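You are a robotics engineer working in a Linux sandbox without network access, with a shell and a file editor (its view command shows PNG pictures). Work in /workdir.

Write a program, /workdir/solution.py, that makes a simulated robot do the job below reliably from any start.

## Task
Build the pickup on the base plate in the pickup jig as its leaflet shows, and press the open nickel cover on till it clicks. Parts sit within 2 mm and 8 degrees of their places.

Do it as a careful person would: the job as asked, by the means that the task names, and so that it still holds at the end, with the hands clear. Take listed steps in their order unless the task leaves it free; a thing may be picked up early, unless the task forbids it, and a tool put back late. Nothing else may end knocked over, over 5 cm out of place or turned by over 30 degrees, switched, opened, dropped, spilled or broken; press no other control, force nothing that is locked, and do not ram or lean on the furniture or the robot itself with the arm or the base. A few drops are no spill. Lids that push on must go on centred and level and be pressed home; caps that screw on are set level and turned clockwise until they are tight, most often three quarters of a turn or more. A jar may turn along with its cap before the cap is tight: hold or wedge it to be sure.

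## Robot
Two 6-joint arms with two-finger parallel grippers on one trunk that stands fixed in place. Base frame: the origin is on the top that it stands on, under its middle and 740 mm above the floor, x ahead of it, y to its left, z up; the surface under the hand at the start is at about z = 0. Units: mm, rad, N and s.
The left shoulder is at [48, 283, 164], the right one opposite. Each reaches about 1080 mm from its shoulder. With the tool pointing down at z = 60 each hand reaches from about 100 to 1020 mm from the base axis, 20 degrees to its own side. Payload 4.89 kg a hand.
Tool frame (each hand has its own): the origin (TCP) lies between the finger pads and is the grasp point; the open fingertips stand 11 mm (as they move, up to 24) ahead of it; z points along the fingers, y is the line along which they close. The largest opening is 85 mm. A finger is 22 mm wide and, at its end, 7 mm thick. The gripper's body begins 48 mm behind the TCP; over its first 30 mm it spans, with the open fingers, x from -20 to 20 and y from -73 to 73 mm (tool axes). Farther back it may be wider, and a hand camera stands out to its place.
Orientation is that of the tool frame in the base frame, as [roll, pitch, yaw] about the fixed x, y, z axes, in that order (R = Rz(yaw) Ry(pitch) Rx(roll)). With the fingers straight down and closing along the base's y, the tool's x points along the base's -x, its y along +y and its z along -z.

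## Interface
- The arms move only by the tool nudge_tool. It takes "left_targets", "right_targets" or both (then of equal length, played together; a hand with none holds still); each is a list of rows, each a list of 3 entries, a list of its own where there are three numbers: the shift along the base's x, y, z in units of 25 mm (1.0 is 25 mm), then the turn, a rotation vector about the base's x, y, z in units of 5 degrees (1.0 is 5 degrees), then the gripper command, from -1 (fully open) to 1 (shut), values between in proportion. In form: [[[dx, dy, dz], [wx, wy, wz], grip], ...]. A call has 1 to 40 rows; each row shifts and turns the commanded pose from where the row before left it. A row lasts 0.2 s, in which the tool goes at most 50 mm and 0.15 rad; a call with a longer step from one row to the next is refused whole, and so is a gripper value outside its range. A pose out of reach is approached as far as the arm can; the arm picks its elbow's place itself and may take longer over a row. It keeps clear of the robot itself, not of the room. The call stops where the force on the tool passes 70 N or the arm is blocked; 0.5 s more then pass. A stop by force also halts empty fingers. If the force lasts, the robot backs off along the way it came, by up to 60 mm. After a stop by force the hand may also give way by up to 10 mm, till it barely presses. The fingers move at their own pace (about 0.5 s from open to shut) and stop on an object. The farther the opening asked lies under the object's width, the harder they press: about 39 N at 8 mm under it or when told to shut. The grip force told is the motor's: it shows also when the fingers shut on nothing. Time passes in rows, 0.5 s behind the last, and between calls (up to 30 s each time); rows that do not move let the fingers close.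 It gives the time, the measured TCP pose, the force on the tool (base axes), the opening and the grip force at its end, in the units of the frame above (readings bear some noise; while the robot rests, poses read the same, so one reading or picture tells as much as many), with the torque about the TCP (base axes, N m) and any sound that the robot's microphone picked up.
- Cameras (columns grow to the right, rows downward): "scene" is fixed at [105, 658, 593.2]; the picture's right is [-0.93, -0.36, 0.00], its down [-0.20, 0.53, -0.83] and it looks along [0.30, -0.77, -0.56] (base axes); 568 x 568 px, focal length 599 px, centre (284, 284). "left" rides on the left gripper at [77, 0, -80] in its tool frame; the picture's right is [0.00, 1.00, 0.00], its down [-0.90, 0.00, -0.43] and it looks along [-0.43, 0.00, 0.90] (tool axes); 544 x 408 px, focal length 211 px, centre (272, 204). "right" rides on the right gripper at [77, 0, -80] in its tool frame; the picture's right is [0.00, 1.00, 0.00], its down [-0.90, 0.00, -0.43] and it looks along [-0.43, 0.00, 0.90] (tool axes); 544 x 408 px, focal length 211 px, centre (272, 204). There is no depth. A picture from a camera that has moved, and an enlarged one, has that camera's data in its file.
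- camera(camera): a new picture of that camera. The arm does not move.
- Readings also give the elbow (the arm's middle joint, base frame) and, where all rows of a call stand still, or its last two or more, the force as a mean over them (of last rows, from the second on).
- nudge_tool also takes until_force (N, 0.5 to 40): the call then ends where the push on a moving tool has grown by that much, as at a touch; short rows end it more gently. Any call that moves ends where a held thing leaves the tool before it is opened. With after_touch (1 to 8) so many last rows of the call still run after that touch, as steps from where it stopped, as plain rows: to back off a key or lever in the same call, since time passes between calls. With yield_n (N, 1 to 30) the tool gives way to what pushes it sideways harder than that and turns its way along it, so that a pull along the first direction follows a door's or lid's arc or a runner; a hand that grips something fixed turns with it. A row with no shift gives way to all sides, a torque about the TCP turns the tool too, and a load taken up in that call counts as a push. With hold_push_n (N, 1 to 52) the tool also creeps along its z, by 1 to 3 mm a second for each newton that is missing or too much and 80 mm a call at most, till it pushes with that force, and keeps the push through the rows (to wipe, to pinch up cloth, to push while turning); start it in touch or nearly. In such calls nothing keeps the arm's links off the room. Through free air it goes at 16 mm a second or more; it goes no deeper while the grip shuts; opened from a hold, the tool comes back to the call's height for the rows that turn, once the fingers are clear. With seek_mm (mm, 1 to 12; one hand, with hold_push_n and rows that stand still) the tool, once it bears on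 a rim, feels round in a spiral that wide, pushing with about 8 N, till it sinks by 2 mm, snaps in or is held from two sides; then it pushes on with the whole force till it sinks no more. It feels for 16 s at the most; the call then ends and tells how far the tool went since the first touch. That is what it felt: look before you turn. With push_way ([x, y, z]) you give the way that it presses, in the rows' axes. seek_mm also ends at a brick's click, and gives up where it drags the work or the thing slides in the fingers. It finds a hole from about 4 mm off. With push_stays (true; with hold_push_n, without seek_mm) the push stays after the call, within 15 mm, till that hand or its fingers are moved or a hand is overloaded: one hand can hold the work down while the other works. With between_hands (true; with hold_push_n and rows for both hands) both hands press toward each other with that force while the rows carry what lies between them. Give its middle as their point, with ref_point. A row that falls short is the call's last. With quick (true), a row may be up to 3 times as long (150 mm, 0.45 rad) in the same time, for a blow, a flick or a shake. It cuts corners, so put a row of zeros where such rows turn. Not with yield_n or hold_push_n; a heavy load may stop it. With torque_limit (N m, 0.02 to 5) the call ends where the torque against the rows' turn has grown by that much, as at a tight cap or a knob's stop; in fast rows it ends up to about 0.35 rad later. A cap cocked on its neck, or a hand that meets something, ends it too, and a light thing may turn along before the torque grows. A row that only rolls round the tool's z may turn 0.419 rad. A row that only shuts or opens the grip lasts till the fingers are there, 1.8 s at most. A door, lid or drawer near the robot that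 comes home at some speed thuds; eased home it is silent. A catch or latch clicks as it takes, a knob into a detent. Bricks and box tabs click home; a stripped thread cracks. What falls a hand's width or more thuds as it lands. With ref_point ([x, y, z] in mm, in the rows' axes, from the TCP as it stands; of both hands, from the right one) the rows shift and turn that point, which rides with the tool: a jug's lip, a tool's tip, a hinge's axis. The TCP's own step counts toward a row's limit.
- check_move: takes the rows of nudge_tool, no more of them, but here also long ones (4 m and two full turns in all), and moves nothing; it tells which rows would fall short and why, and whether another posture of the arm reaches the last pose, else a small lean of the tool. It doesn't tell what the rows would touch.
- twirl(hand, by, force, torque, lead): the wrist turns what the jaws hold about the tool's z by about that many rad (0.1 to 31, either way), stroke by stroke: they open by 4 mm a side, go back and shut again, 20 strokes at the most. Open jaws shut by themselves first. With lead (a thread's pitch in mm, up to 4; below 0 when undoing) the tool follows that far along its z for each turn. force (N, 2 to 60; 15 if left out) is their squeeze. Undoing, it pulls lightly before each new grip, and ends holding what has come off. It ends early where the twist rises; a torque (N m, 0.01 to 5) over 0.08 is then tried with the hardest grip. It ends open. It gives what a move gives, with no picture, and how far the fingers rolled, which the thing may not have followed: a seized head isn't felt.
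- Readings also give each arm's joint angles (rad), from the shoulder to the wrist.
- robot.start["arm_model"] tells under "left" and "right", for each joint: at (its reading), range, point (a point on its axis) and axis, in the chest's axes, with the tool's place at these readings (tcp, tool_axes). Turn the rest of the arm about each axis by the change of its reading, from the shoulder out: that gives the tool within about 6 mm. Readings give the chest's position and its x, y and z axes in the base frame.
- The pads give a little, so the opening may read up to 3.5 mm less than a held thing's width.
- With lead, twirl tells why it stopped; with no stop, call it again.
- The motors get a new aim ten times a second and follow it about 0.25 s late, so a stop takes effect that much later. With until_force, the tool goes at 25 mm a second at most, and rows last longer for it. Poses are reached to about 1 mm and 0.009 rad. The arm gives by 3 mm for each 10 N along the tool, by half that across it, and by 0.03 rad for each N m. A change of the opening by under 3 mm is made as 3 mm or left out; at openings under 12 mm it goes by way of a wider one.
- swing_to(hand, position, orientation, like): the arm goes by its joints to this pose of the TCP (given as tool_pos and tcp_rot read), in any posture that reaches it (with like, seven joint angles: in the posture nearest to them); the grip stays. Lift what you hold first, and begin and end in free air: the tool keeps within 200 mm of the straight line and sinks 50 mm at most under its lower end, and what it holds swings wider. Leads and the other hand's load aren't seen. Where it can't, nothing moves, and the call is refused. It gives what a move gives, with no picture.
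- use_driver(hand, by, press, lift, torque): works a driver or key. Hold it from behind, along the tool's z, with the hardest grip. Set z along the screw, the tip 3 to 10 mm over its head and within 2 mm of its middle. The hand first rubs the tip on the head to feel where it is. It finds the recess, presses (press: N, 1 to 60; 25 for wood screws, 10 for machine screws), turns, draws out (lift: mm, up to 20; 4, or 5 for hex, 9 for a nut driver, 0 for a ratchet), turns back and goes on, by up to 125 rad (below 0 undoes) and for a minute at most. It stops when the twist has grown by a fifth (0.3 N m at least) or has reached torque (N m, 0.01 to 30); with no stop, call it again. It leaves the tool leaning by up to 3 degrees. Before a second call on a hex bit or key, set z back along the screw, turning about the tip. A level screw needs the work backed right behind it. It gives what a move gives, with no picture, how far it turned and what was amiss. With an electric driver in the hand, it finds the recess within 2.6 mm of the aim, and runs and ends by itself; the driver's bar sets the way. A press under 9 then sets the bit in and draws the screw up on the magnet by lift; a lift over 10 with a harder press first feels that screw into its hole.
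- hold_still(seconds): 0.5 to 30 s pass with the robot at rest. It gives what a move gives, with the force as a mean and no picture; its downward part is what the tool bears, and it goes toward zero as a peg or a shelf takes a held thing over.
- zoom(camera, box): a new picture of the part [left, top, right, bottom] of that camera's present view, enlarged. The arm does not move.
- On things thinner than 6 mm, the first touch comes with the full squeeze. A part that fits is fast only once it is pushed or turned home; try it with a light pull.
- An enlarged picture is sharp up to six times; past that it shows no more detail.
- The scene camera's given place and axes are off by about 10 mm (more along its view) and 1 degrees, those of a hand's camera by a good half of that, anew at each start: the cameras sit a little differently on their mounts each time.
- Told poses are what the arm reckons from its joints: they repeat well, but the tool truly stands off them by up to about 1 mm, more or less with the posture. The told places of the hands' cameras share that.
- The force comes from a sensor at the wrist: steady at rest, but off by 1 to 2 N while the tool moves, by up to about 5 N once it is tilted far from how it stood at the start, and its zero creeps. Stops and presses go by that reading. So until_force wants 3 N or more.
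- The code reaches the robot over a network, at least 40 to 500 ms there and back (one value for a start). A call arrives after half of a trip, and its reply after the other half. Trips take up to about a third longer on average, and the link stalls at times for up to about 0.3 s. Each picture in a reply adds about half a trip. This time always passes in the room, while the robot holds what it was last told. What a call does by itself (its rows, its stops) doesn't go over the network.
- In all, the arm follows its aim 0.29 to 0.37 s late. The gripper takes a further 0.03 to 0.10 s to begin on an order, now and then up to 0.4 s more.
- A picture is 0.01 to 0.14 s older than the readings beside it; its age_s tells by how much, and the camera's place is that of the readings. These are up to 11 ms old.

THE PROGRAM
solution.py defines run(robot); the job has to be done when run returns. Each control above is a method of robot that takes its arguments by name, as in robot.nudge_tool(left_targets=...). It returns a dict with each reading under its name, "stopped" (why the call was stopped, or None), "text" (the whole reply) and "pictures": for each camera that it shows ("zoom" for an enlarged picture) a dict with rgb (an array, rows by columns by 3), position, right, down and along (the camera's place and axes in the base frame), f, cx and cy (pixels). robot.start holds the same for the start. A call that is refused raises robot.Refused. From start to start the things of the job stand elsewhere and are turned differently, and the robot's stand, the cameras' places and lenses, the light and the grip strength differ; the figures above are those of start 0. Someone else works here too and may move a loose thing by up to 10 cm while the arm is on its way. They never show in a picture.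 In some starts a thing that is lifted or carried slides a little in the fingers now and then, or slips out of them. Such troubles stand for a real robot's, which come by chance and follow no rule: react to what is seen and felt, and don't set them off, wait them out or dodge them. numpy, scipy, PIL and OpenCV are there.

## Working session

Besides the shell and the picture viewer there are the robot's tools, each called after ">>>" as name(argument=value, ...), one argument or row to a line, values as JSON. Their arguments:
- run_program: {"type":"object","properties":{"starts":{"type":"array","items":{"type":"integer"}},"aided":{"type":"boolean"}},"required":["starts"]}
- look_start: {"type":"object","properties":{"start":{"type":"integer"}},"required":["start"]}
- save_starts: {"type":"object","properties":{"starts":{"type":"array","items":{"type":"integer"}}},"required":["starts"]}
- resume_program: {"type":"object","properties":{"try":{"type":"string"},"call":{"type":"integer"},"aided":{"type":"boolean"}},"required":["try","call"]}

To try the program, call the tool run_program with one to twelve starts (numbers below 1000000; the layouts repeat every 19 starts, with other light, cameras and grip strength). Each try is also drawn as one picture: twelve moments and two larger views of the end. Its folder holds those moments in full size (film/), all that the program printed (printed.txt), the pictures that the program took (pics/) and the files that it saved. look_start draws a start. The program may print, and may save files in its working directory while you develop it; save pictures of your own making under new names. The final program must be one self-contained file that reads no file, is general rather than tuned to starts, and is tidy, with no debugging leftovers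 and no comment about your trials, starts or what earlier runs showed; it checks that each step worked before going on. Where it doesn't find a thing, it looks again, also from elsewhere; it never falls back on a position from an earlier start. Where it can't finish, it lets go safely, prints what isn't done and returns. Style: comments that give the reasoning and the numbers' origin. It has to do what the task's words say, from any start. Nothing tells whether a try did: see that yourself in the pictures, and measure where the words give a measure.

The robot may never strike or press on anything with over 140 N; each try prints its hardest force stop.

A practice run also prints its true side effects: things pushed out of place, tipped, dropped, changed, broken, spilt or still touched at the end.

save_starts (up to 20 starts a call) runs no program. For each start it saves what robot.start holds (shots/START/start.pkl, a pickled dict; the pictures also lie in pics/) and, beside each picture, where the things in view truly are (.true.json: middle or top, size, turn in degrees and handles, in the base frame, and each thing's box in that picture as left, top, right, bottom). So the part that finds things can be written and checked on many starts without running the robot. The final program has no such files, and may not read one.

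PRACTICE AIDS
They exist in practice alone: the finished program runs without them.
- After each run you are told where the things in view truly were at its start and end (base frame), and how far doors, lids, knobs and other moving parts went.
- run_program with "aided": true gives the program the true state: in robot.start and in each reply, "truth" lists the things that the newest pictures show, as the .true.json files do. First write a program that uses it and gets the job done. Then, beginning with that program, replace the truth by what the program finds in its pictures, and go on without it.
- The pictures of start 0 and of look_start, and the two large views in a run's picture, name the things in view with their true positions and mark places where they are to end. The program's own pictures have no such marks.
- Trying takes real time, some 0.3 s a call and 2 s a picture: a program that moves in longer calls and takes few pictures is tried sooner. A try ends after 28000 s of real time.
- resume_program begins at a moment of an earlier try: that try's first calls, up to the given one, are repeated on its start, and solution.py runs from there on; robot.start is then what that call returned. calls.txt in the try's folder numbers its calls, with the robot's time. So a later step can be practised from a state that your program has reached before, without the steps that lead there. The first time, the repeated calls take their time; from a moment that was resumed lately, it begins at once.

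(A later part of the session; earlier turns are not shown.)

View /workdir/runs/061_start187/film.png

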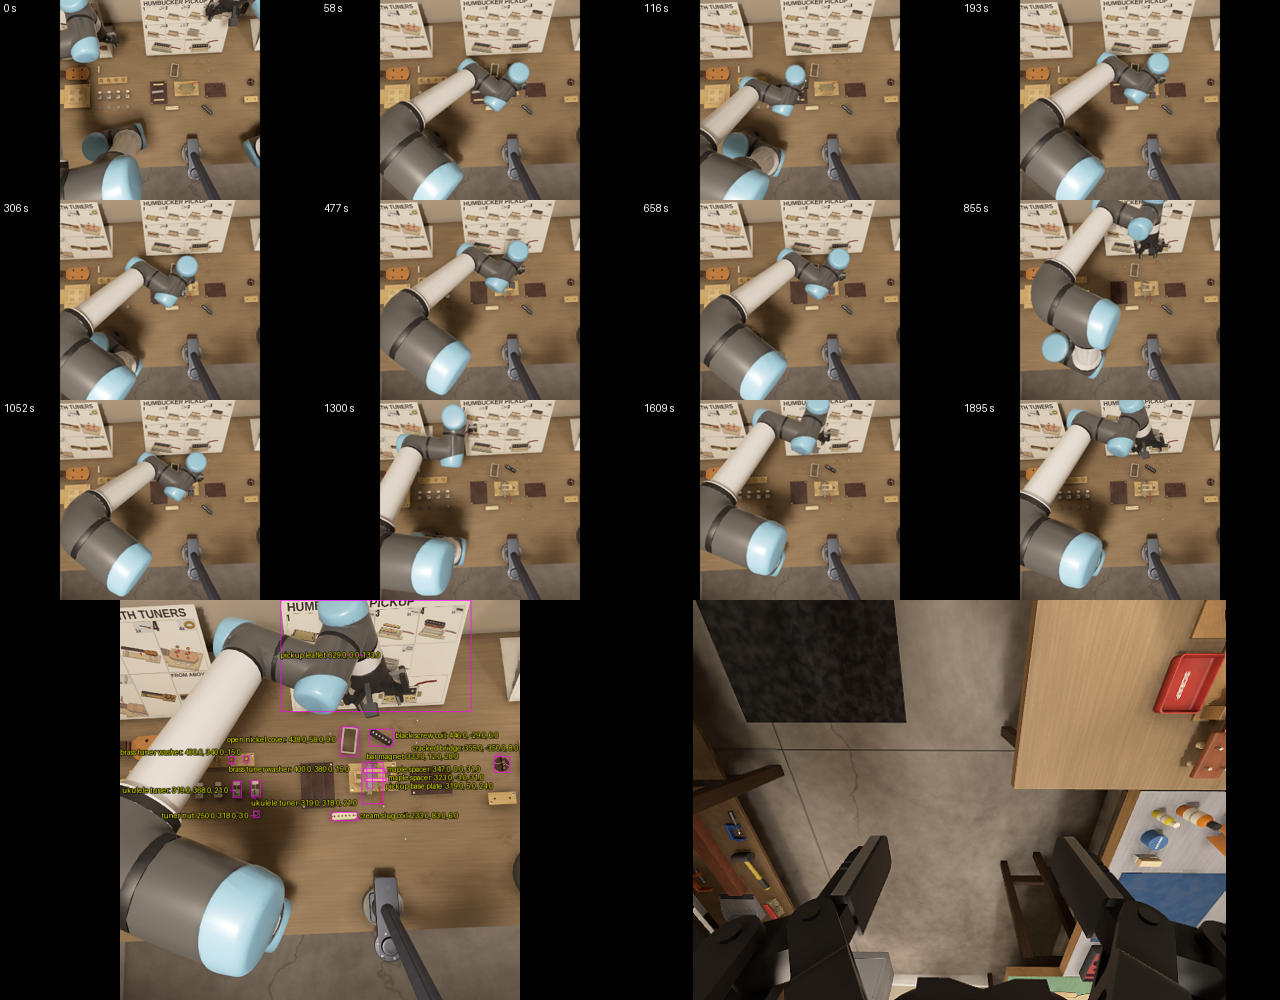

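```bash
cd /workdir; cat dev/nl.py; cat dev/pv.py; head -30 runs/061_start187/calls.txt
```

```text
# nl.py run from to [maxz]: pictures of a run without logger: where each looked
import json,glob,sys,numpy as np
fs=sorted(glob.glob('/workdir/runs/%s/pics/*zoom.json'%sys.argv[1]),key=lambda f:int(f.split('/')[-1].split('_')[0]))
out=[]
for f in fs:
    n=int(f.split('/')[-1].split('_')[0])
    if not int(sys.argv[2])<=n<=int(sys.argv[3]): continue
    m=json.load(open(f)); p=np.array(m['position'])
    if len(sys.argv)>4 and p[2]>float(sys.argv[4]): continue
    d=np.array(m['along'])+np.array(m['right'])*(272-m['cx'])/m['f']+np.array(m['down'])*(204-m['cy'])/m['f']
    q=p+d*(12-p[2])/d[2]
    out.append('%d:z%d(%d,%d)'%(n,p[2],q[0],q[1]))
print(' '.join(out))
# pv.py ncols scale run:n,n,n ...   (prefix '-' on run for no marks)
import sys
exec(open('/workdir/dev/off.py').read())
ims=[]
for a in sys.argv[3:]:
    d,ns=a.split(':'); R=Run(d.lstrip('-')); ims+=[R.pic(int(n),d[0]!='-') for n in ns.split(',')]
sheet(ims,int(sys.argv[1]),sc=float(sys.argv[2]))
1 2.6 s nudge_tool
2 5.2 s nudge_tool
3 5.5 s camera
4 6.7 s camera
5 7.9 s zoom
6 15.3 s nudge_tool
7 16.4 s nudge_tool
8 19.1 s nudge_tool
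9 19.3 s zoom
10 19.8 s check_move
11 21.7 s nudge_tool
12 21.9 s zoom
13 22.7 s check_move
14 24.4 s nudge_tool
15 24.6 s zoom
16 25.5 s check_move
17 27.2 s nudge_tool
18 27.5 s zoom
19 28.3 s check_move
20 30.2 s nudge_tool
21 30.4 s zoom
22 31.3 s check_move
23 33.4 s nudge_tool
24 33.7 s zoom
25 34.6 s check_move
26 36.9 s nudge_tool
27 37.2 s zoom
28 38.1 s check_move
29 41.6 s nudge_tool
30 41.9 s zoom
```

```bash
cd /workdir; python dev/nl.py 061_start187 0 520; echo; cat dev/mont.py; cat dev/log.py; cat dev/mk.sh; cat dev/res2.py
```

```text
6:z480(341,-9) 11:z340(337,-8) 15:z236(343,-7) 18:z161(339,-6) 22:z160(346,-5) 25:z185(339,-5) 29:z155(345,-11) 32:z156(343,0) 36:z161(326,-10) 40:z161(342,11) 44:z160(325,8) 50:z175(409,-12) 52:z361(468,-245) 55:z360(467,-7) 57:z360(467,229) 60:z360(319,229) 62:z360(319,-7) 64:z360(319,-245) 67:z360(171,-244) 69:z359(171,-5) 72:z360(171,229) 75:z260(326,149) 77:z260(328,150) 83:z174(316,150) 86:z131(315,147) 95:z175(323,-111) 98:z150(326,-90) 99:z150(327,-5) 112:z176(346,-7) 115:z260(280,144) 117:z261(283,145) 123:z175(273,158) 125:z128(269,158) 135:z174(419,-12) 137:z153(397,-9) 138:z153(352,-7) 150:z175(346,-7) 152:z360(316,-7) 155:z261(331,-2) 157:z261(321,-9) 159:z360(467,-245) 161:z359(467,-7) 164:z360(468,229) 166:z360(319,229) 168:z360(319,-7) 170:z360(319,-245) 172:z361(171,-245) 174:z360(171,-6) 177:z359(172,229) 183:z174(337,14) 185:z142(336,17) 194:z175(340,-4) 196:z139(343,-4) 205:z175(320,-7) 211:z175(346,-7) 213:z359(332,-5) 215:z259(338,23) 217:z260(338,25) 223:z175(327,17) 225:z140(325,12) 234:z175(417,-11) 236:z154(397,-9) 237:z154(351,-7) 247:z175(346,-7) 249:z360(315,-7) 251:z260(327,-6) 253:z260(321,-16) 258:z188(315,-9) 261:z163(314,-13) 278:z175(346,-7) 280:z360(190,-7) 282:z260(191,-7) 284:z260(193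,-5) 290:z175(190,-6) 292:z114(188,-7) 300:z174(417,-11) 302:z153(396,-9) 303:z153(352,-7) 316:z175(346,-7) 319:z260(365,143) 321:z261(365,145) 326:z175(368,143) 328:z128(369,143) 337:z174(429,-11) 339:z153(413,-10) 340:z153(343,-7) 349:z153(413,-9) 350:z153(343,-7) 362:z175(346,-7) 364:z360(362,-8) 366:z259(327,-6) 368:z260(322,-16) 370:z260(352,-5) 373:z260(353,-3) 378:z157(357,19) 380:z130(356,24) 397:z175(346,-7) 399:z360(189,-8) 401:z261(189,-3) 403:z260(190,-1) 408:z175(189,-2) 411:z114(187,-3) 419:z175(428,-10) 421:z154(413,-10) 422:z154(343,-7) 431:z175(346,-7) 434:z360(362,-8) 436:z259(328,-7) 438:z260(322,-16) 440:z260(352,-7) 442:z260(356,1) 447:z175(362,-8) 449:z145(363,-9) 460:z175(346,-7) 462:z360(361,-9) 464:z260(327,-8) 466:z260(322,-17) 468:z260(351,-9) 470:z260(355,0) 475:z175(359,-9) 477:z140(363,-10) 488:z175(346,-7) 490:z359(363,-11) 492:z259(326,-6) 494:z260(321,-16) 496:z260(351,-10) 498:z260(356,-1) 503:z175(360,-11) 505:z143(362,-12) 516:z175(346,-7) 518:z360(363,-12) 520:z260(327,-7)

import sys
from PIL import Image
out,nc,sc=sys.argv[1],int(sys.argv[2]),float(sys.argv[3]); fs=sys.argv[4:]
ims=[Image.open(f).convert('RGB') for f in fs]
w=max(i.width for i in ims);h=max(i.height for i in ims)
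W=Image.new('RGB',(w*nc,h*((len(ims)+nc-1)//nc)))
for s,i in enumerate(ims): W.paste(i,(w*(s%nc),h*(s//nc)))
W.resize((int(W.width*sc),int(W.height*sc)),Image.LANCZOS).save(out)


# ---------------- dev logger (not part of the final program) ----------------
import pickle, functools, time, traceback
np.set_printoptions(precision=2, suppress=True, linewidth=220)
EV = []; ST = dict(n=0, depth=0, quiet=0, t=0, truth=None)
def _s(x):
    if isinstance(x, Pose):
        return 'P(%.2f %.2f %.2f y%.1f t%.1f s%.2f)' % (*x.pos, yaw_of(x.axes), np.degrees(np.arccos(min(1, abs(x.axes[2, 2])))), x.score)
    if isinstance(x, Step): return '%s%s' % (x.kind, x.place[:2])
    if isinstance(x, dict): return ''
    if isinstance(x, Grip): return 'G(%d,%d,%.0f)' % (x.twist, x.pitch, x.offset)
    if isinstance(x, View): return 'V%d' % x.n
    if isinstance(x, np.ndarray) and x.shape == (3, 3): return 'R(y%.1f t%.1f)' % (yaw_of(x), np.degrees(np.arccos(min(1, abs(x[2, 2])))))
    if isinstance(x, (list, tuple, np.ndarray)): return '[' + ' '.join(_s(a) for a in list(x)[:8]) + ']'
    if isinstance(x, (float, np.floating)): return '%.2f' % x
    if hasattr(x, '__dict__'): return type(x).__name__
    return str(x)
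LINES = ['   0 begin']
def say(*a): LINES.append('%4d %s%s' % (ST['n'], ' ' * ST['depth'], ' '.join(map(str, a))))
class Spy:
    def __init__(s, r): s.r = r; s.start = r.start; s.Refused = r.Refused
    def __getattr__(s, k):
        def f(**kw):
            j = ST.get('job')
            if j and j.hand and j.wood is not None:
                P = lambda p: p and (p.pos.tolist(), p.axes.tolist())
                EV.append(('state', ST['n'], dict(side=j.hand.side, mount=j.hand.mount.tolist(), plate=P(j.plate), coil=P(j.coil), held=P(j.held), todo=[STEPS.index(t) for t in j.to_do],
                           wood=j.wood.tolist(), grip=j.hand.grip, last=None if j.last_seen is None else j.last_seen.tolist(), lens=j.hand.lens['f'])))
            if ST["n"] > 1500: raise RuntimeError("dev cap")
            ST['n'] += 1; r = getattr(s.r, k)(**kw); ST['t'] = r.get('time', ST['t'])
            if r.get('heard') or (r.get('stopped') and 'until_force' not in kw) or 'left the tool' in str(r.get('stopped')): say('!!', r.get('heard'), r.get('stopped'))
            if k == 'check_move' and 'fall short' in r['text']: say('!!', r['text'][:200])
            if r.get('truth'): EV.append(('truth', ST['n'], r['truth']))
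            return r
        return f
_vi = View.__init__
def _init(s, picture, mount=np.zeros(6)):
    _vi(s, picture, mount); s.n = ST['n']; h = ST['job'].hand
    EV.append(('view', s.n, dict({k: v for k, v in picture.items() if k != 'rgb'}, mount=np.array(mount), tool=h and (h.pos, h.axes, h.width))))
View.__init__ = _init
def wrapm(cls, name, pre=False, quiet=False, state=False):
    f = getattr(cls, name)
    def g(s, *a, **k):
        if pre: say('>', name, _s(a), 't=%d' % ST['t'])
        ST['depth'] += 1; ST['quiet'] += quiet
        try: r = f(s, *a, **k)
        except Exception as e:
            if pre: say('X', name, repr(e))
            raise
        finally: ST['depth'] -= 1; ST['quiet'] -= quiet
        h = s if cls is Hand else s.hand
        if not ST['quiet'] and (not pre or r is not None):
            say(name, '' if pre else _s(a), '->', _s(r), *(['at', _s(h.pos), 'F', _s(h.force), 'w', h.width, 'q', h.squeeze, 'STOP' * bool(h.stopped)] if state else []))
        return r
    setattr(cls, name, g)
for n, o in dict(attempt='p', take='p', put='p', calibrate='q', find_jig='q', survey='pq', candidates='q', confirm='q', lower='s', insert='', press='p', check_hold='', seated='',
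                 set_down='p', turn_over='p', free_spots='q', park='p', grasp='p', line_up='s', tie_to_fingers='q', let_go='p', inspect='p', release='p').items():
    if hasattr(Job, n): wrapm(Job, n, 'p' in o, 'q' in o, 's' in o)
wrapm(Hand, 'open_to', state=True)
_hr = Hand.read
def _read(s, reply): _hr(s, reply); s.force = np.array(reply[s.side + '_wrist_force'])
Hand.read = _read
_match, _fit = match, fit
def match(views, kind, centre, *a, **k):
    r = _match(views, kind, centre, *a, **k)
    ST['best'] = max(ST.get('best', 0), r[0].score)
    if not ST['quiet']: ST['m'] = 'match %s d%s s%.2f' % (kind, _s(r[0].pos - centre), r[0].score); say(ST['m'])
    return r
def fit(views, kind, pose, *a, **k):
    r = _fit(views, kind, pose, *a, **k); EV.append(('fit', [v.n for v in views], kind, r.pos, r.axes, r.score))
    if not ST['quiet']:
        if LINES[-1].endswith(ST.get('m', '#')): LINES[-1] += ' fit ' + _s(r)
        else: say('fit', kind, _s(r))
    return r
_cf = Job.confirm
def _confirm(s, *a):
    ST['best'] = 0; k = len(EV); r = _cf(s, *a); f = [e for e in EV[k:] if e[0] == 'fit' and len(e[1]) == 2][0]
    EV[k:] = [e for e in EV[k:] if e[0] != 'fit'] + [f, ('confirm', f[1], a[0], a[1].pos, a[1].axes, a[2], bool(r))]
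    LINES[-1] += ' m%.2f ' % ST['best'] + _s(Pose(*f[3:])); return r
Job.confirm = _confirm
_tf = Job.tie_to_fingers
def _tie(s):
    p = s.plate.pos.copy(); k = len(EV); r = _tf(s); F = sorted((e for e in EV[k:] if e[0] == 'fit'), key=lambda e: -e[5])
    EV[k:] = [e for e in EV[k:] if e[0] != 'fit'] + F[:1]; LINES[-1] += ' d%s s%.2f' % (_s(s.plate.pos - p), F[0][5]); return r
Job.tie_to_fingers = _tie
_cal = Job.calibrate
def _calib(s):
    r = _cal(s); LINES[-1] += ' s%.2f' % s.plate.score; return r
Job.calibrate = _calib
_ji = Job.__init__
def _jinit(s, robot): _ji(s, robot); ST['job'] = s
Job.__init__ = _jinit
_run = run
def run(robot):
    import builtins, io, contextlib
    out = io.StringIO()
    try:
        with contextlib.redirect_stdout(out): _run(Spy(robot))
    except Exception: out.write(traceback.format_exc())
    j = ST['job']; say('END t=%d' % ST['t'], out.getvalue(), 'mount', j.hand and j.hand.mount * [1, 1, 1, 1e3, 1e3, 1e3], _s(j.plate))
    open('log.txt', 'w').write('\n'.join(LINES) + '\n'); pickle.dump(EV, open('ev.pkl', 'wb'))
    print(out.getvalue()[-1500:], 'calls', ST['n'], 't', ST['t'], 'retries', sum(' X ' in l for l in LINES))
#!/bin/sh
cd /workdir && cat dev/core.py dev/vis.py dev/job.py dev/log.py > solution.py && python -m pyflakes solution.py 2>/dev/null; python -c "import solution"
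# res2.py experiment.py side mount(6, comma; mrad) plate(x,y,z) : solution.py for resuming a run that had no logger
import sys
m=[float(x) for x in sys.argv[3].split(',')]; m=m[:3]+[x/1e3 for x in m[3:]]; p=[float(x) for x in sys.argv[4].split(',')]
I=[[1.,0,0],[0,1.,0],[0,0,1.]]
st=dict(side=sys.argv[2],mount=m,plate=(p,I),coil=([p[0]-9,p[1],p[2]+15],I),held=None,todo=[],wood=[140,110,80],grip=-1,last=None,lens=211.0)
src=open('/workdir/dev/res.py').read(); head=src[src.index("head='''")+8:src.index("'''%(")]%(st,)
src=''.join(open('/workdir/dev/'+f).read() for f in ('core.py','vis.py','job.py','log.py'))+head+open(sys.argv[1]).read()+'\nJob.build=exp\n'
open('/workdir/solution.py','w').write(src); compile(src,'s','exec')
```

```bash
cd /workdir && P=runs/061_start187/pics; ls $P | sed -n 1,6p; python dev/mont.py pics/a.png 4 0.7 $(for n in 050 075 083 086 095 098 099 112 135 137 138 150; do ls $P/${n}_zoom.png; done); sed -n 80,152p runs/061_start187/calls.txt | tr '\n' ';'
```

```text
000_left.json
000_left.png
000_right.json
000_right.png
000_scene.json
000_scene.png
80 130.2 s zoom;81 130.7 s zoom;82 132.9 s nudge_tool;83 134.6 s nudge_tool;84 135.8 s nudge_tool;85 137.1 s nudge_tool;86 140.4 s nudge_tool;87 141.7 s nudge_tool;88 143.8 s nudge_tool;89 145.2 s nudge_tool;90 145.5 s check_move;91 149.0 s nudge_tool;92 149.2 s zoom;93 161.2 s nudge_tool;94 161.5 s zoom;95 163.3 s nudge_tool;96 163.6 s zoom;97 166.5 s check_move;98 166.8 s check_move;99 172.6 s nudge_tool;100 173.9 s nudge_tool;101 174.2 s zoom;102 177.8 s nudge_tool;103 178.2 s zoom;104 179.6 s nudge_tool;105 182.5 s nudge_tool;106 183.8 s nudge_tool;107 185.5 s nudge_tool;108 187.3 s nudge_tool;109 187.6 s check_move;110 193.5 s nudge_tool;111 193.8 s zoom;112 195.4 s nudge_tool;113 195.7 s zoom;114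 196.1 s zoom;115 198.0 s nudge_tool;116 199.7 s nudge_tool;117 200.9 s nudge_tool;118 202.2 s nudge_tool;119 207.5 s nudge_tool;120 208.7 s nudge_tool;121 210.8 s nudge_tool;122 212.2 s nudge_tool;123 212.5 s check_move;124 213.9 s nudge_tool;125 214.2 s zoom;126 216.8 s nudge_tool;127 217.0 s zoom;128 219.5 s nudge_tool;129 219.8 s zoom;130 221.8 s nudge_tool;131 222.1 s zoom;132 227.0 s nudge_tool;133 227.3 s zoom;134 229.5 s nudge_tool;135 229.8 s zoom;136 232.0 s nudge_tool;137 232.3 s zoom;138 234.1 s nudge_tool;139 234.4 s zoom;140 236.6 s nudge_tool;141 236.9 s zoom;142 239.1 s nudge_tool;143 239.4 s zoom;144 241.2 s nudge_tool;145 241.4 s zoom;146 243.7 s nudge_tool;147 243.9 s zoom;148 246.1 s nudge_tool;149 246.4 s zoom;150 247.7 s check_move;151 248.0 s check_move;152 248.3 s check_move;
```

View /workdir/pics/a.png

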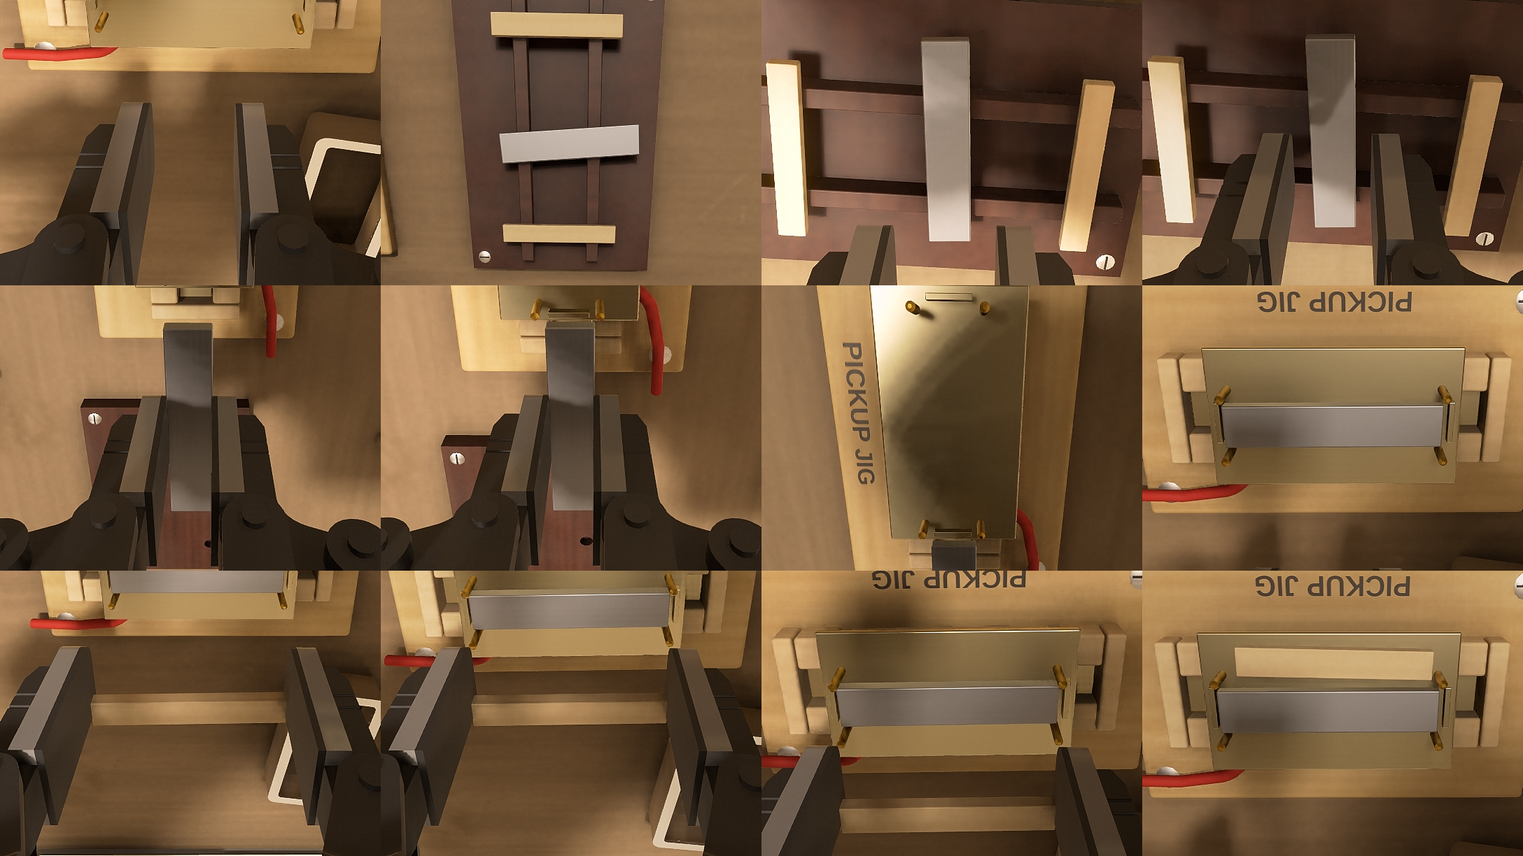

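```bash
cd /workdir && P=runs/061_start187/pics; python dev/mont.py pics/a.png 4 0.7 $(for n in 155 183 185 194 196 205 211 215 223 225 234 247 251 258 261 278; do ls $P/${n}_zoom.png; done); python dev/nl.py 061_start187 520 1000 200
```

```text
555:z175(355,7) 557:z146(351,12) 565:z175(359,-14) 570:z175(346,-7) 586:z175(359,-13) 588:z140(363,-15) 598:z175(346,-7) 614:z174(360,-12) 616:z140(364,-14) 626:z175(346,-7) 638:z157(341,-17) 640:z130(340,-23) 648:z174(364,-8) 650:z142(366,-10) 660:z175(346,-7) 671:z174(362,-10) 674:z139(366,-11) 684:z175(346,-7) 699:z174(360,3) 701:z143(363,3) 718:z175(346,-7) 729:z175(432,-26) 731:z114(430,-25) 739:z174(429,-11) 741:z153(414,-10) 742:z153(344,-7) 752:z152(413,-9) 753:z152(344,-7) 765:z175(346,-7) 779:z174(213,-106) 781:z118(212,-107) 789:z176(443,-12) 790:z176(345,-7) 801:z175(346,-7)
```

View /workdir/pics/a.png

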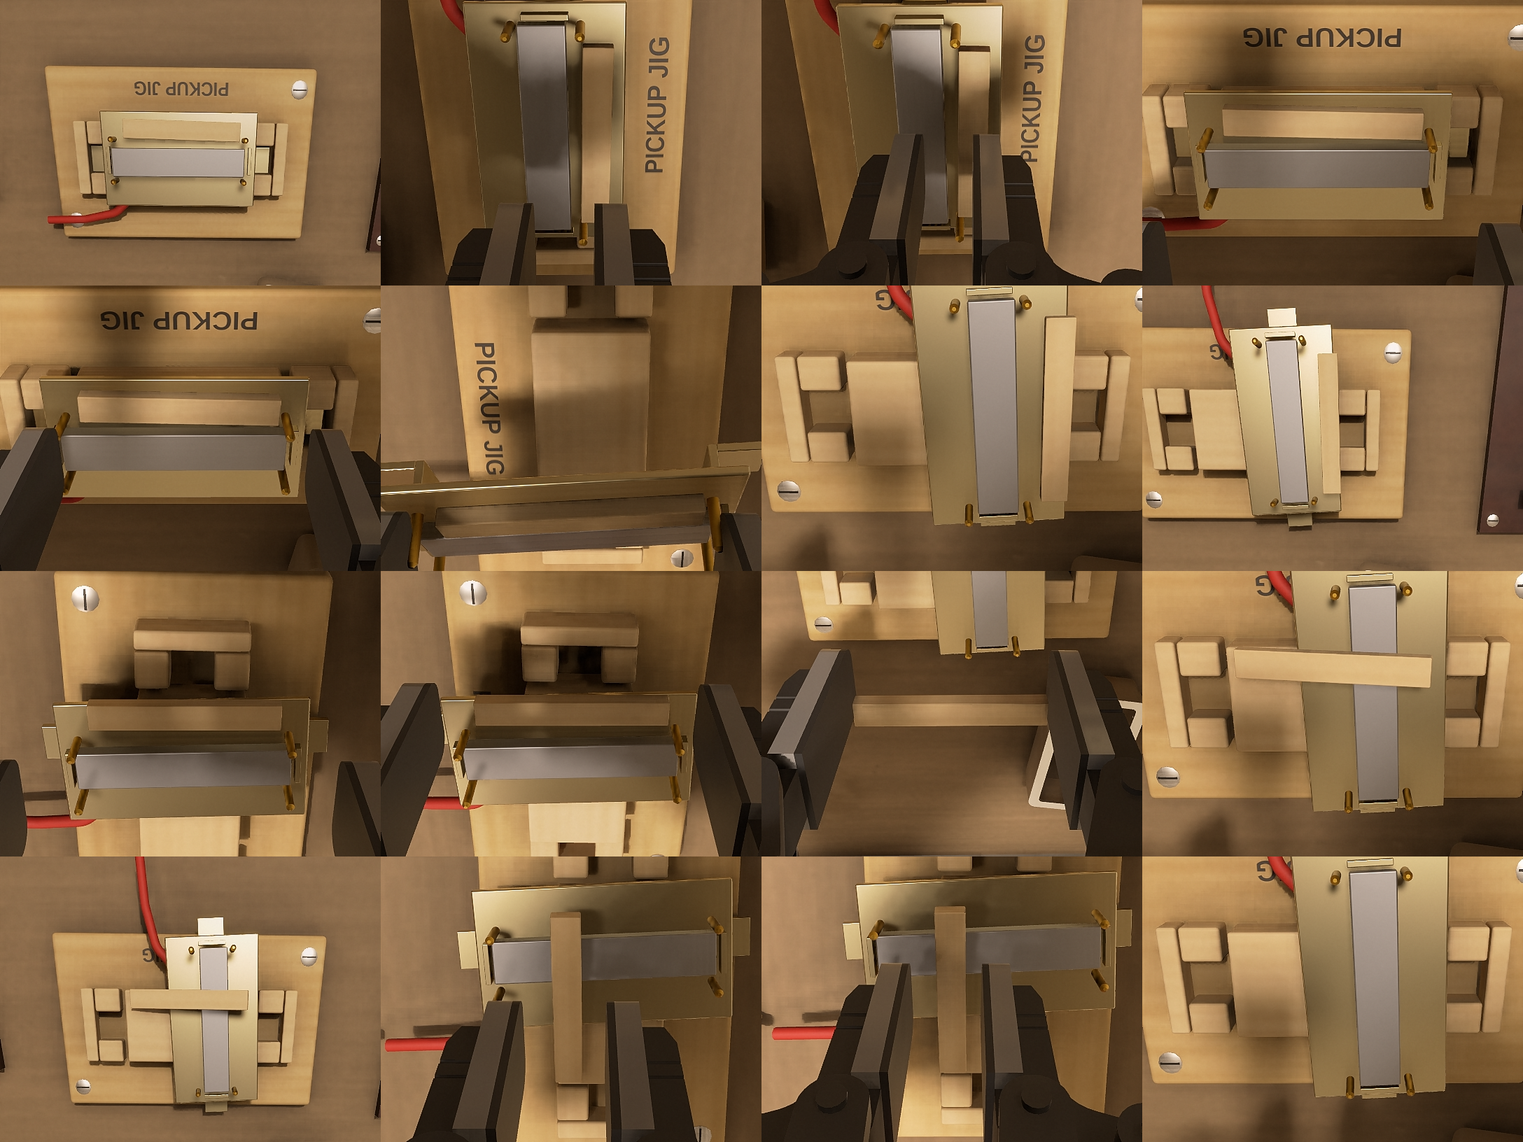

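```bash
cd /workdir && cat dev/nol.py; cat dev/e_side.py; cat dev/res.py; cat runs/061_start187/pics/150_zoom.json | head -40
```

```text
# offline helpers for runs without the logger: N=NoLog(run); N.calibrate(); N.view(n)
exec(open('/workdir/dev/off.py').read()); exec(open('/workdir/dev/job.py').read())
class FakeHand(Hand):
    def __init__(s,N,side,base): s.N=N; s.side=side; s.base=np.array(base,float); s.mount=np.zeros(6); s.width=20; s.queue=[]
    def open_to(s,w): s.width=w; s.sync()
    def overlook(s,*a): pass
    def reaches(s,*a): return True
    def sync(s):
        if s.queue:
            e,a=s.N.view(s.queue[0]).told; s.axes=a@CAMERA_AXES.T; s.pos=e-s.axes@CAMERA_AT; s.aim,s.aim_axes=s.pos,s.axes
    def move(s,*a,**k): s.sync(); return True
    def look(s,*a): return s.N.view(s.queue.pop(0),s.mount)
class NoLog:
    def __init__(s,d):
        s.d='/workdir/runs/'+d; s.ns=sorted(int(f.split('/')[-1].split('_')[0]) for f in glob.glob(s.d+'/pics/*zoom.json')); s.mount=np.zeros(6)
    def view(s,n,mount=None):
        m=json.load(open('%s/pics/%03d_zoom.json'%(s.d,n))); v=View(dict(m,rgb=cv2.imread('%s/pics/%03d_zoom.png'%(s.d,n))[...,::-1].copy()),s.mount if mount is None else mount); v.n=n; return v
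    def calibrate(s,plate,side,base,first=1):
        j=Job.__new__(Job); j.hand=h=FakeHand(s,side,base); h.queue=s.ns[first:]; h.sync(); j.plate=Pose(plate,np.eye(3))
        ok=j.calibrate(); p=j.plate.pos.copy(); ok2=j.tie_to_fingers(); s.mount=h.mount; j.bench=j.plate.pos[2]-PLATE_TOP
        j.to_do=list(STEPS); j.surveys=0; j.missed=[]; j.held=None; s.job=j
        print(ok,ok2,'mount',h.mount*[1,1,1,1e3,1e3,1e3],'plate',j.plate.pos,j.plate.score,'tie',j.plate.pos-p,'next',h.queue[0]); return j

_insp=Job.inspect
def _inspect(s):
    v=_insp(s)
    if BLACK_COIL not in s.to_do and COVER in s.to_do and s.to_do!=[COVER] and not s.held:
        h=s.hand; p=h.aim.copy(); h.move([*(s.plate.pos+[-35,0,0])[:2],TRAVEL]); w=h.look(s.plate.at(-16,0,2),90); say('SIDE',_s(w),len(s.to_do)); h.move(p)
    return v
Job.inspect=_inspect
# res.py run call experiment.py [todo_index] : builds solution.py that restores the job's state and runs exp(job)
import sys,pickle,subprocess
import numpy as np
run,call,exp=sys.argv[1],int(sys.argv[2]),sys.argv[3]
ev=pickle.load(open('/workdir/runs/%s/ev.pkl'%run,'rb'))
S=[e for e in ev if e[0]=='state' and e[1]<=call]
if S: st=S[-1][2]
else:
    m=[e for e in ev if e[0]=='view' and e[1]<=call][-1][2]; p=[e for e in ev if e[0]=='fit' and e[2].startswith('plate')][-1]
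    st=dict(side='left',mount=list(m['mount']),plate=(list(p[3]),p[4].tolist()),coil=None,held=None,todo=list(range(3,12)),wood=[140,110,80],grip=-1,last=None,lens=211.0)
if len(sys.argv)>4: st['todo']=list(range(int(sys.argv[4]),12))
head='''
STATE=%r
def _restore(s, robot):
    st=STATE; h=Hand.__new__(Hand); h.robot,h.side=robot,st['side']; h.base=np.array([60.,420 if h.side=='left' else -420])
    h.lens=dict(rgb=np.zeros((408,544,3)),f=st['lens']); h.mount=np.array(st['mount']); h.grip=st['grip']; h.loaded=False
    h.read(robot.hold_still(seconds=0.5)); h.aim,h.aim_axes=h.pos,h.axes
    P=lambda p: p and Pose(p[0],np.array(p[1]))
    s.hands=[h]; s.hand=h; s.plate,s.coil,s.held=P(st['plate']),P(st['coil']),P(st['held']); h.loaded=bool(s.held)
    s.last_seen=st['last'] and np.array(st['last']); s.to_do=[STEPS[i] for i in st['todo']]; s.yard=None
    s.tiles,s.guesses,s.surveys,s.insertions=[],{},0,Counter(); s.bench=s.plate.pos[2]-PLATE_TOP; s.wood=np.array(st['wood']); ST['job']=s
Job.__init__=_restore; Job.set_up=lambda s: None; _build=Job.build
'''%(eval(repr(st).replace('np.float64','float').replace('np.float32','float')),)
src=''.join(open('/workdir/dev/'+f).read() for f in ('core.py','vis.py','job.py','log.py'))+head+open(exp).read()+'\nJob.build=exp\n'
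open('/workdir/solution.py','w').write(src); compile(src,'s','exec')
{"position": [288.7, 1.1, 175.5], "right": [0.0092, 1.0, 0.0043], "down": [0.9037, -0.0101, 0.428], "along": [0.4281, -0.0001, -0.9038], "f": 773.6, "cx": 310.1, "cy": 284.2, "age_s": 0.083}
```

```bash
cd /workdir && python dev/nl.py 061_start185 60 2000 200; python - <<'E'
import glob
fs=sorted(int(f.split('/')[-1].split('_')[0]) for f in glob.glob('/workdir/runs/061_start185/pics/*zoom.json'))
cs=[int(l.split()[0]) for l in open('/workdir/runs/061_start185/calls.txt') if 'zoom' in l]
print(len(fs),len(cs)); print(list(zip(fs,cs))[-40:])
E
tail -45 runs/061_start185/calls.txt | tr '\n' ';'
```

```text
83:z175(322,145) 86:z130(322,144) 95:z175(348,-116) 98:z149(345,-95) 99:z149(344,-9) 113:z175(347,9) 124:z175(270,141) 126:z127(267,143) 136:z175(422,14) 138:z153(401,11) 139:z153(354,9) 150:z175(348,9) 162:z175(337,9) 165:z139(341,9) 173:z175(422,14) 176:z153(400,12) 177:z153(354,10) 190:z175(348,10) 200:z175(370,159) 202:z127(371,159) 211:z175(432,14) 213:z153(416,13) 214:z153(346,10) 226:z175(349,10) 241:z175(194,93) 243:z116(193,94) 252:z175(449,14) 264:z175(348,10) 275:z175(452,-3) 278:z116(451,-3) 286:z175(448,14) 287:z175(347,9) 289:z152(428,13) 290:z152(349,9) 300:z175(349,9) 310:z175(259,-104) 312:z116(258,-104) 320:z175(431,14) 321:z175(350,9) 323:z152(410,12) 325:z153(352,9) 337:z175(348,9) 366:z175(207,10) 368:z127(208,10) 376:z175(405,-11) 378:z170(401,-11) 379:z170(349,14) 391:z175(349,10) 400:z174(412,-206) 402:z126(412,-206) 411:z175(405,-2) 413:z169(401,-2) 414:z169(349,12) 425:z175(348,9) 435:z175(280,-232) 437:z126(280,-232) 445:z175(405,6) 447:z170(403,6) 448:z170(349,10) 458:z174(349,10) 467:z175(441,67) 469:z126(442,66) 477:z176(407,17) 479:z169(402,17) 480:z169(349,9) 489:z175(348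,10) 548:z175(151,-107) 550:z127(151,-107) 558:z175(405,27) 560:z170(401,26) 561:z170(349,7) 570:z174(348,9) 583:z175(154,-28) 585:z127(155,-28) 593:z175(405,38) 595:z170(401,37) 596:z170(349,6) 605:z175(349,10) 614:z175(478,-231) 616:z122(479,-231) 625:z175(450,14) 626:z175(349,10) 628:z161(436,13) 629:z161(350,9) 641:z175(349,9) 644:z175(349,9)
174 174
[(516, 468), (518, 470), (520, 472), (522, 474), (524, 476), (526, 478), (528, 480), (530, 482), (532, 484), (534, 486), (536, 488), (539, 490), (541, 492), (543, 494), (548, 499), (550, 501), (558, 509), (560, 511), (561, 512), (570, 520), (572, 522), (574, 524), (576, 526), (578, 528), (583, 533), (585, 535), (593, 543), (595, 545), (596, 546), (605, 554), (607, 556), (609, 558), (614, 563), (616, 565), (625, 573), (626, 574), (628, 576), (629, 577), (641, 589), (644, 592)]
554 894.5 s zoom;555 907.3 s nudge_tool;556 907.6 s zoom;557 909.5 s nudge_tool;558 909.8 s zoom;559 913.6 s check_move;560 913.9 s check_move;561 915.8 s nudge_tool;562 917.4 s nudge_tool;563 917.7 s zoom;564 921.9 s nudge_tool;565 922.2 s zoom;566 923.8 s nudge_tool;567 928.0 s nudge_tool;568 929.4 s nudge_tool;569 931.2 s nudge_tool;570 933.4 s nudge_tool;571 933.6 s check_move;572 936.4 s nudge_tool;573 936.7 s zoom;574 937.2 s zoom;575 939.1 s nudge_tool;576 939.4 s zoom;577 939.9 s zoom;578 942.0 s nudge_tool;579 943.8 s nudge_tool;580 945.2 s nudge_tool;581 946.6 s nudge_tool;582 947.9 s nudge_tool;583 955.4 s nudge_tool;584 956.8 s nudge_tool;585 958.9 s nudge_tool;586 960.5 s nudge_tool;587 960.8 s check_move;588 962.2 s nudge_tool;589 962.5 s zoom;590 963.0 s check_move;591 964.4 s nudge_tool;592 964.7 s zoom;593 966.3 s nudge_tool;594 970.7 s nudge_tool;595 978.5 s nudge_tool;596 980.7 s nudge_tool;597 982.1 s nudge_tool;598 985.2 s nudge_tool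;
```

```bash
cd /workdir && P=runs/061_start185/pics; python dev/mont.py pics/a.png 4 0.7 $(for n in 150 165 190 226 287 321 325 337 605 629 641 644; do ls $P/${n}_zoom.png; done)
```

```text
(no output)
```

View /workdir/pics/a.png

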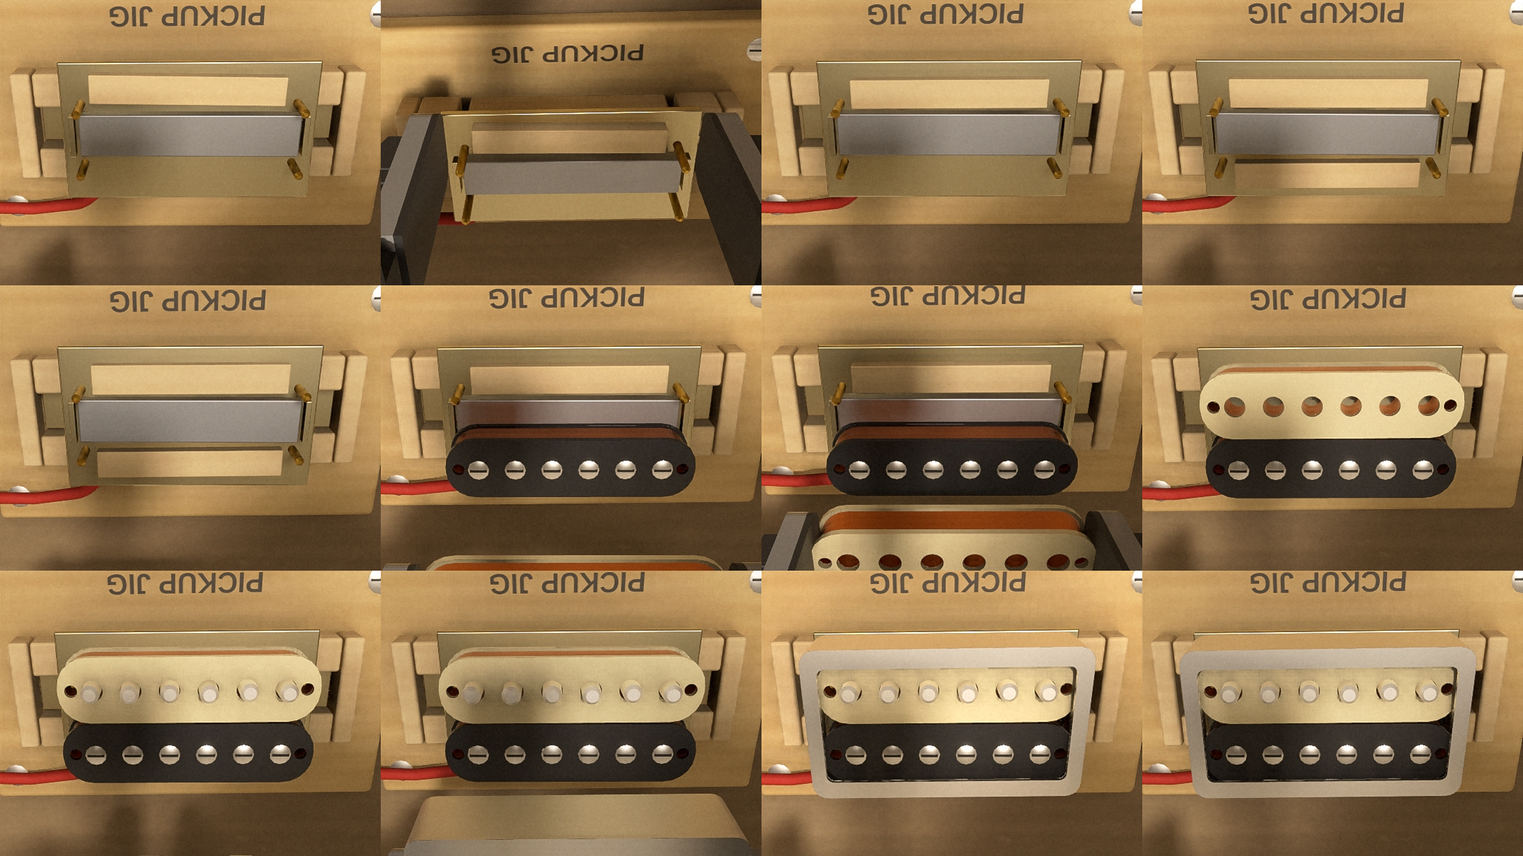

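```bash
cd /workdir && cat > solution.py <<'E'
def run(robot):
    for cam in ("left", "right"):
        r = robot.camera(camera=cam)
        for t in r.get("truth") or []:
            if "spacer" in str(t) or "base plate" in str(t): print(cam, t)
E
```

```text
(no output)
```

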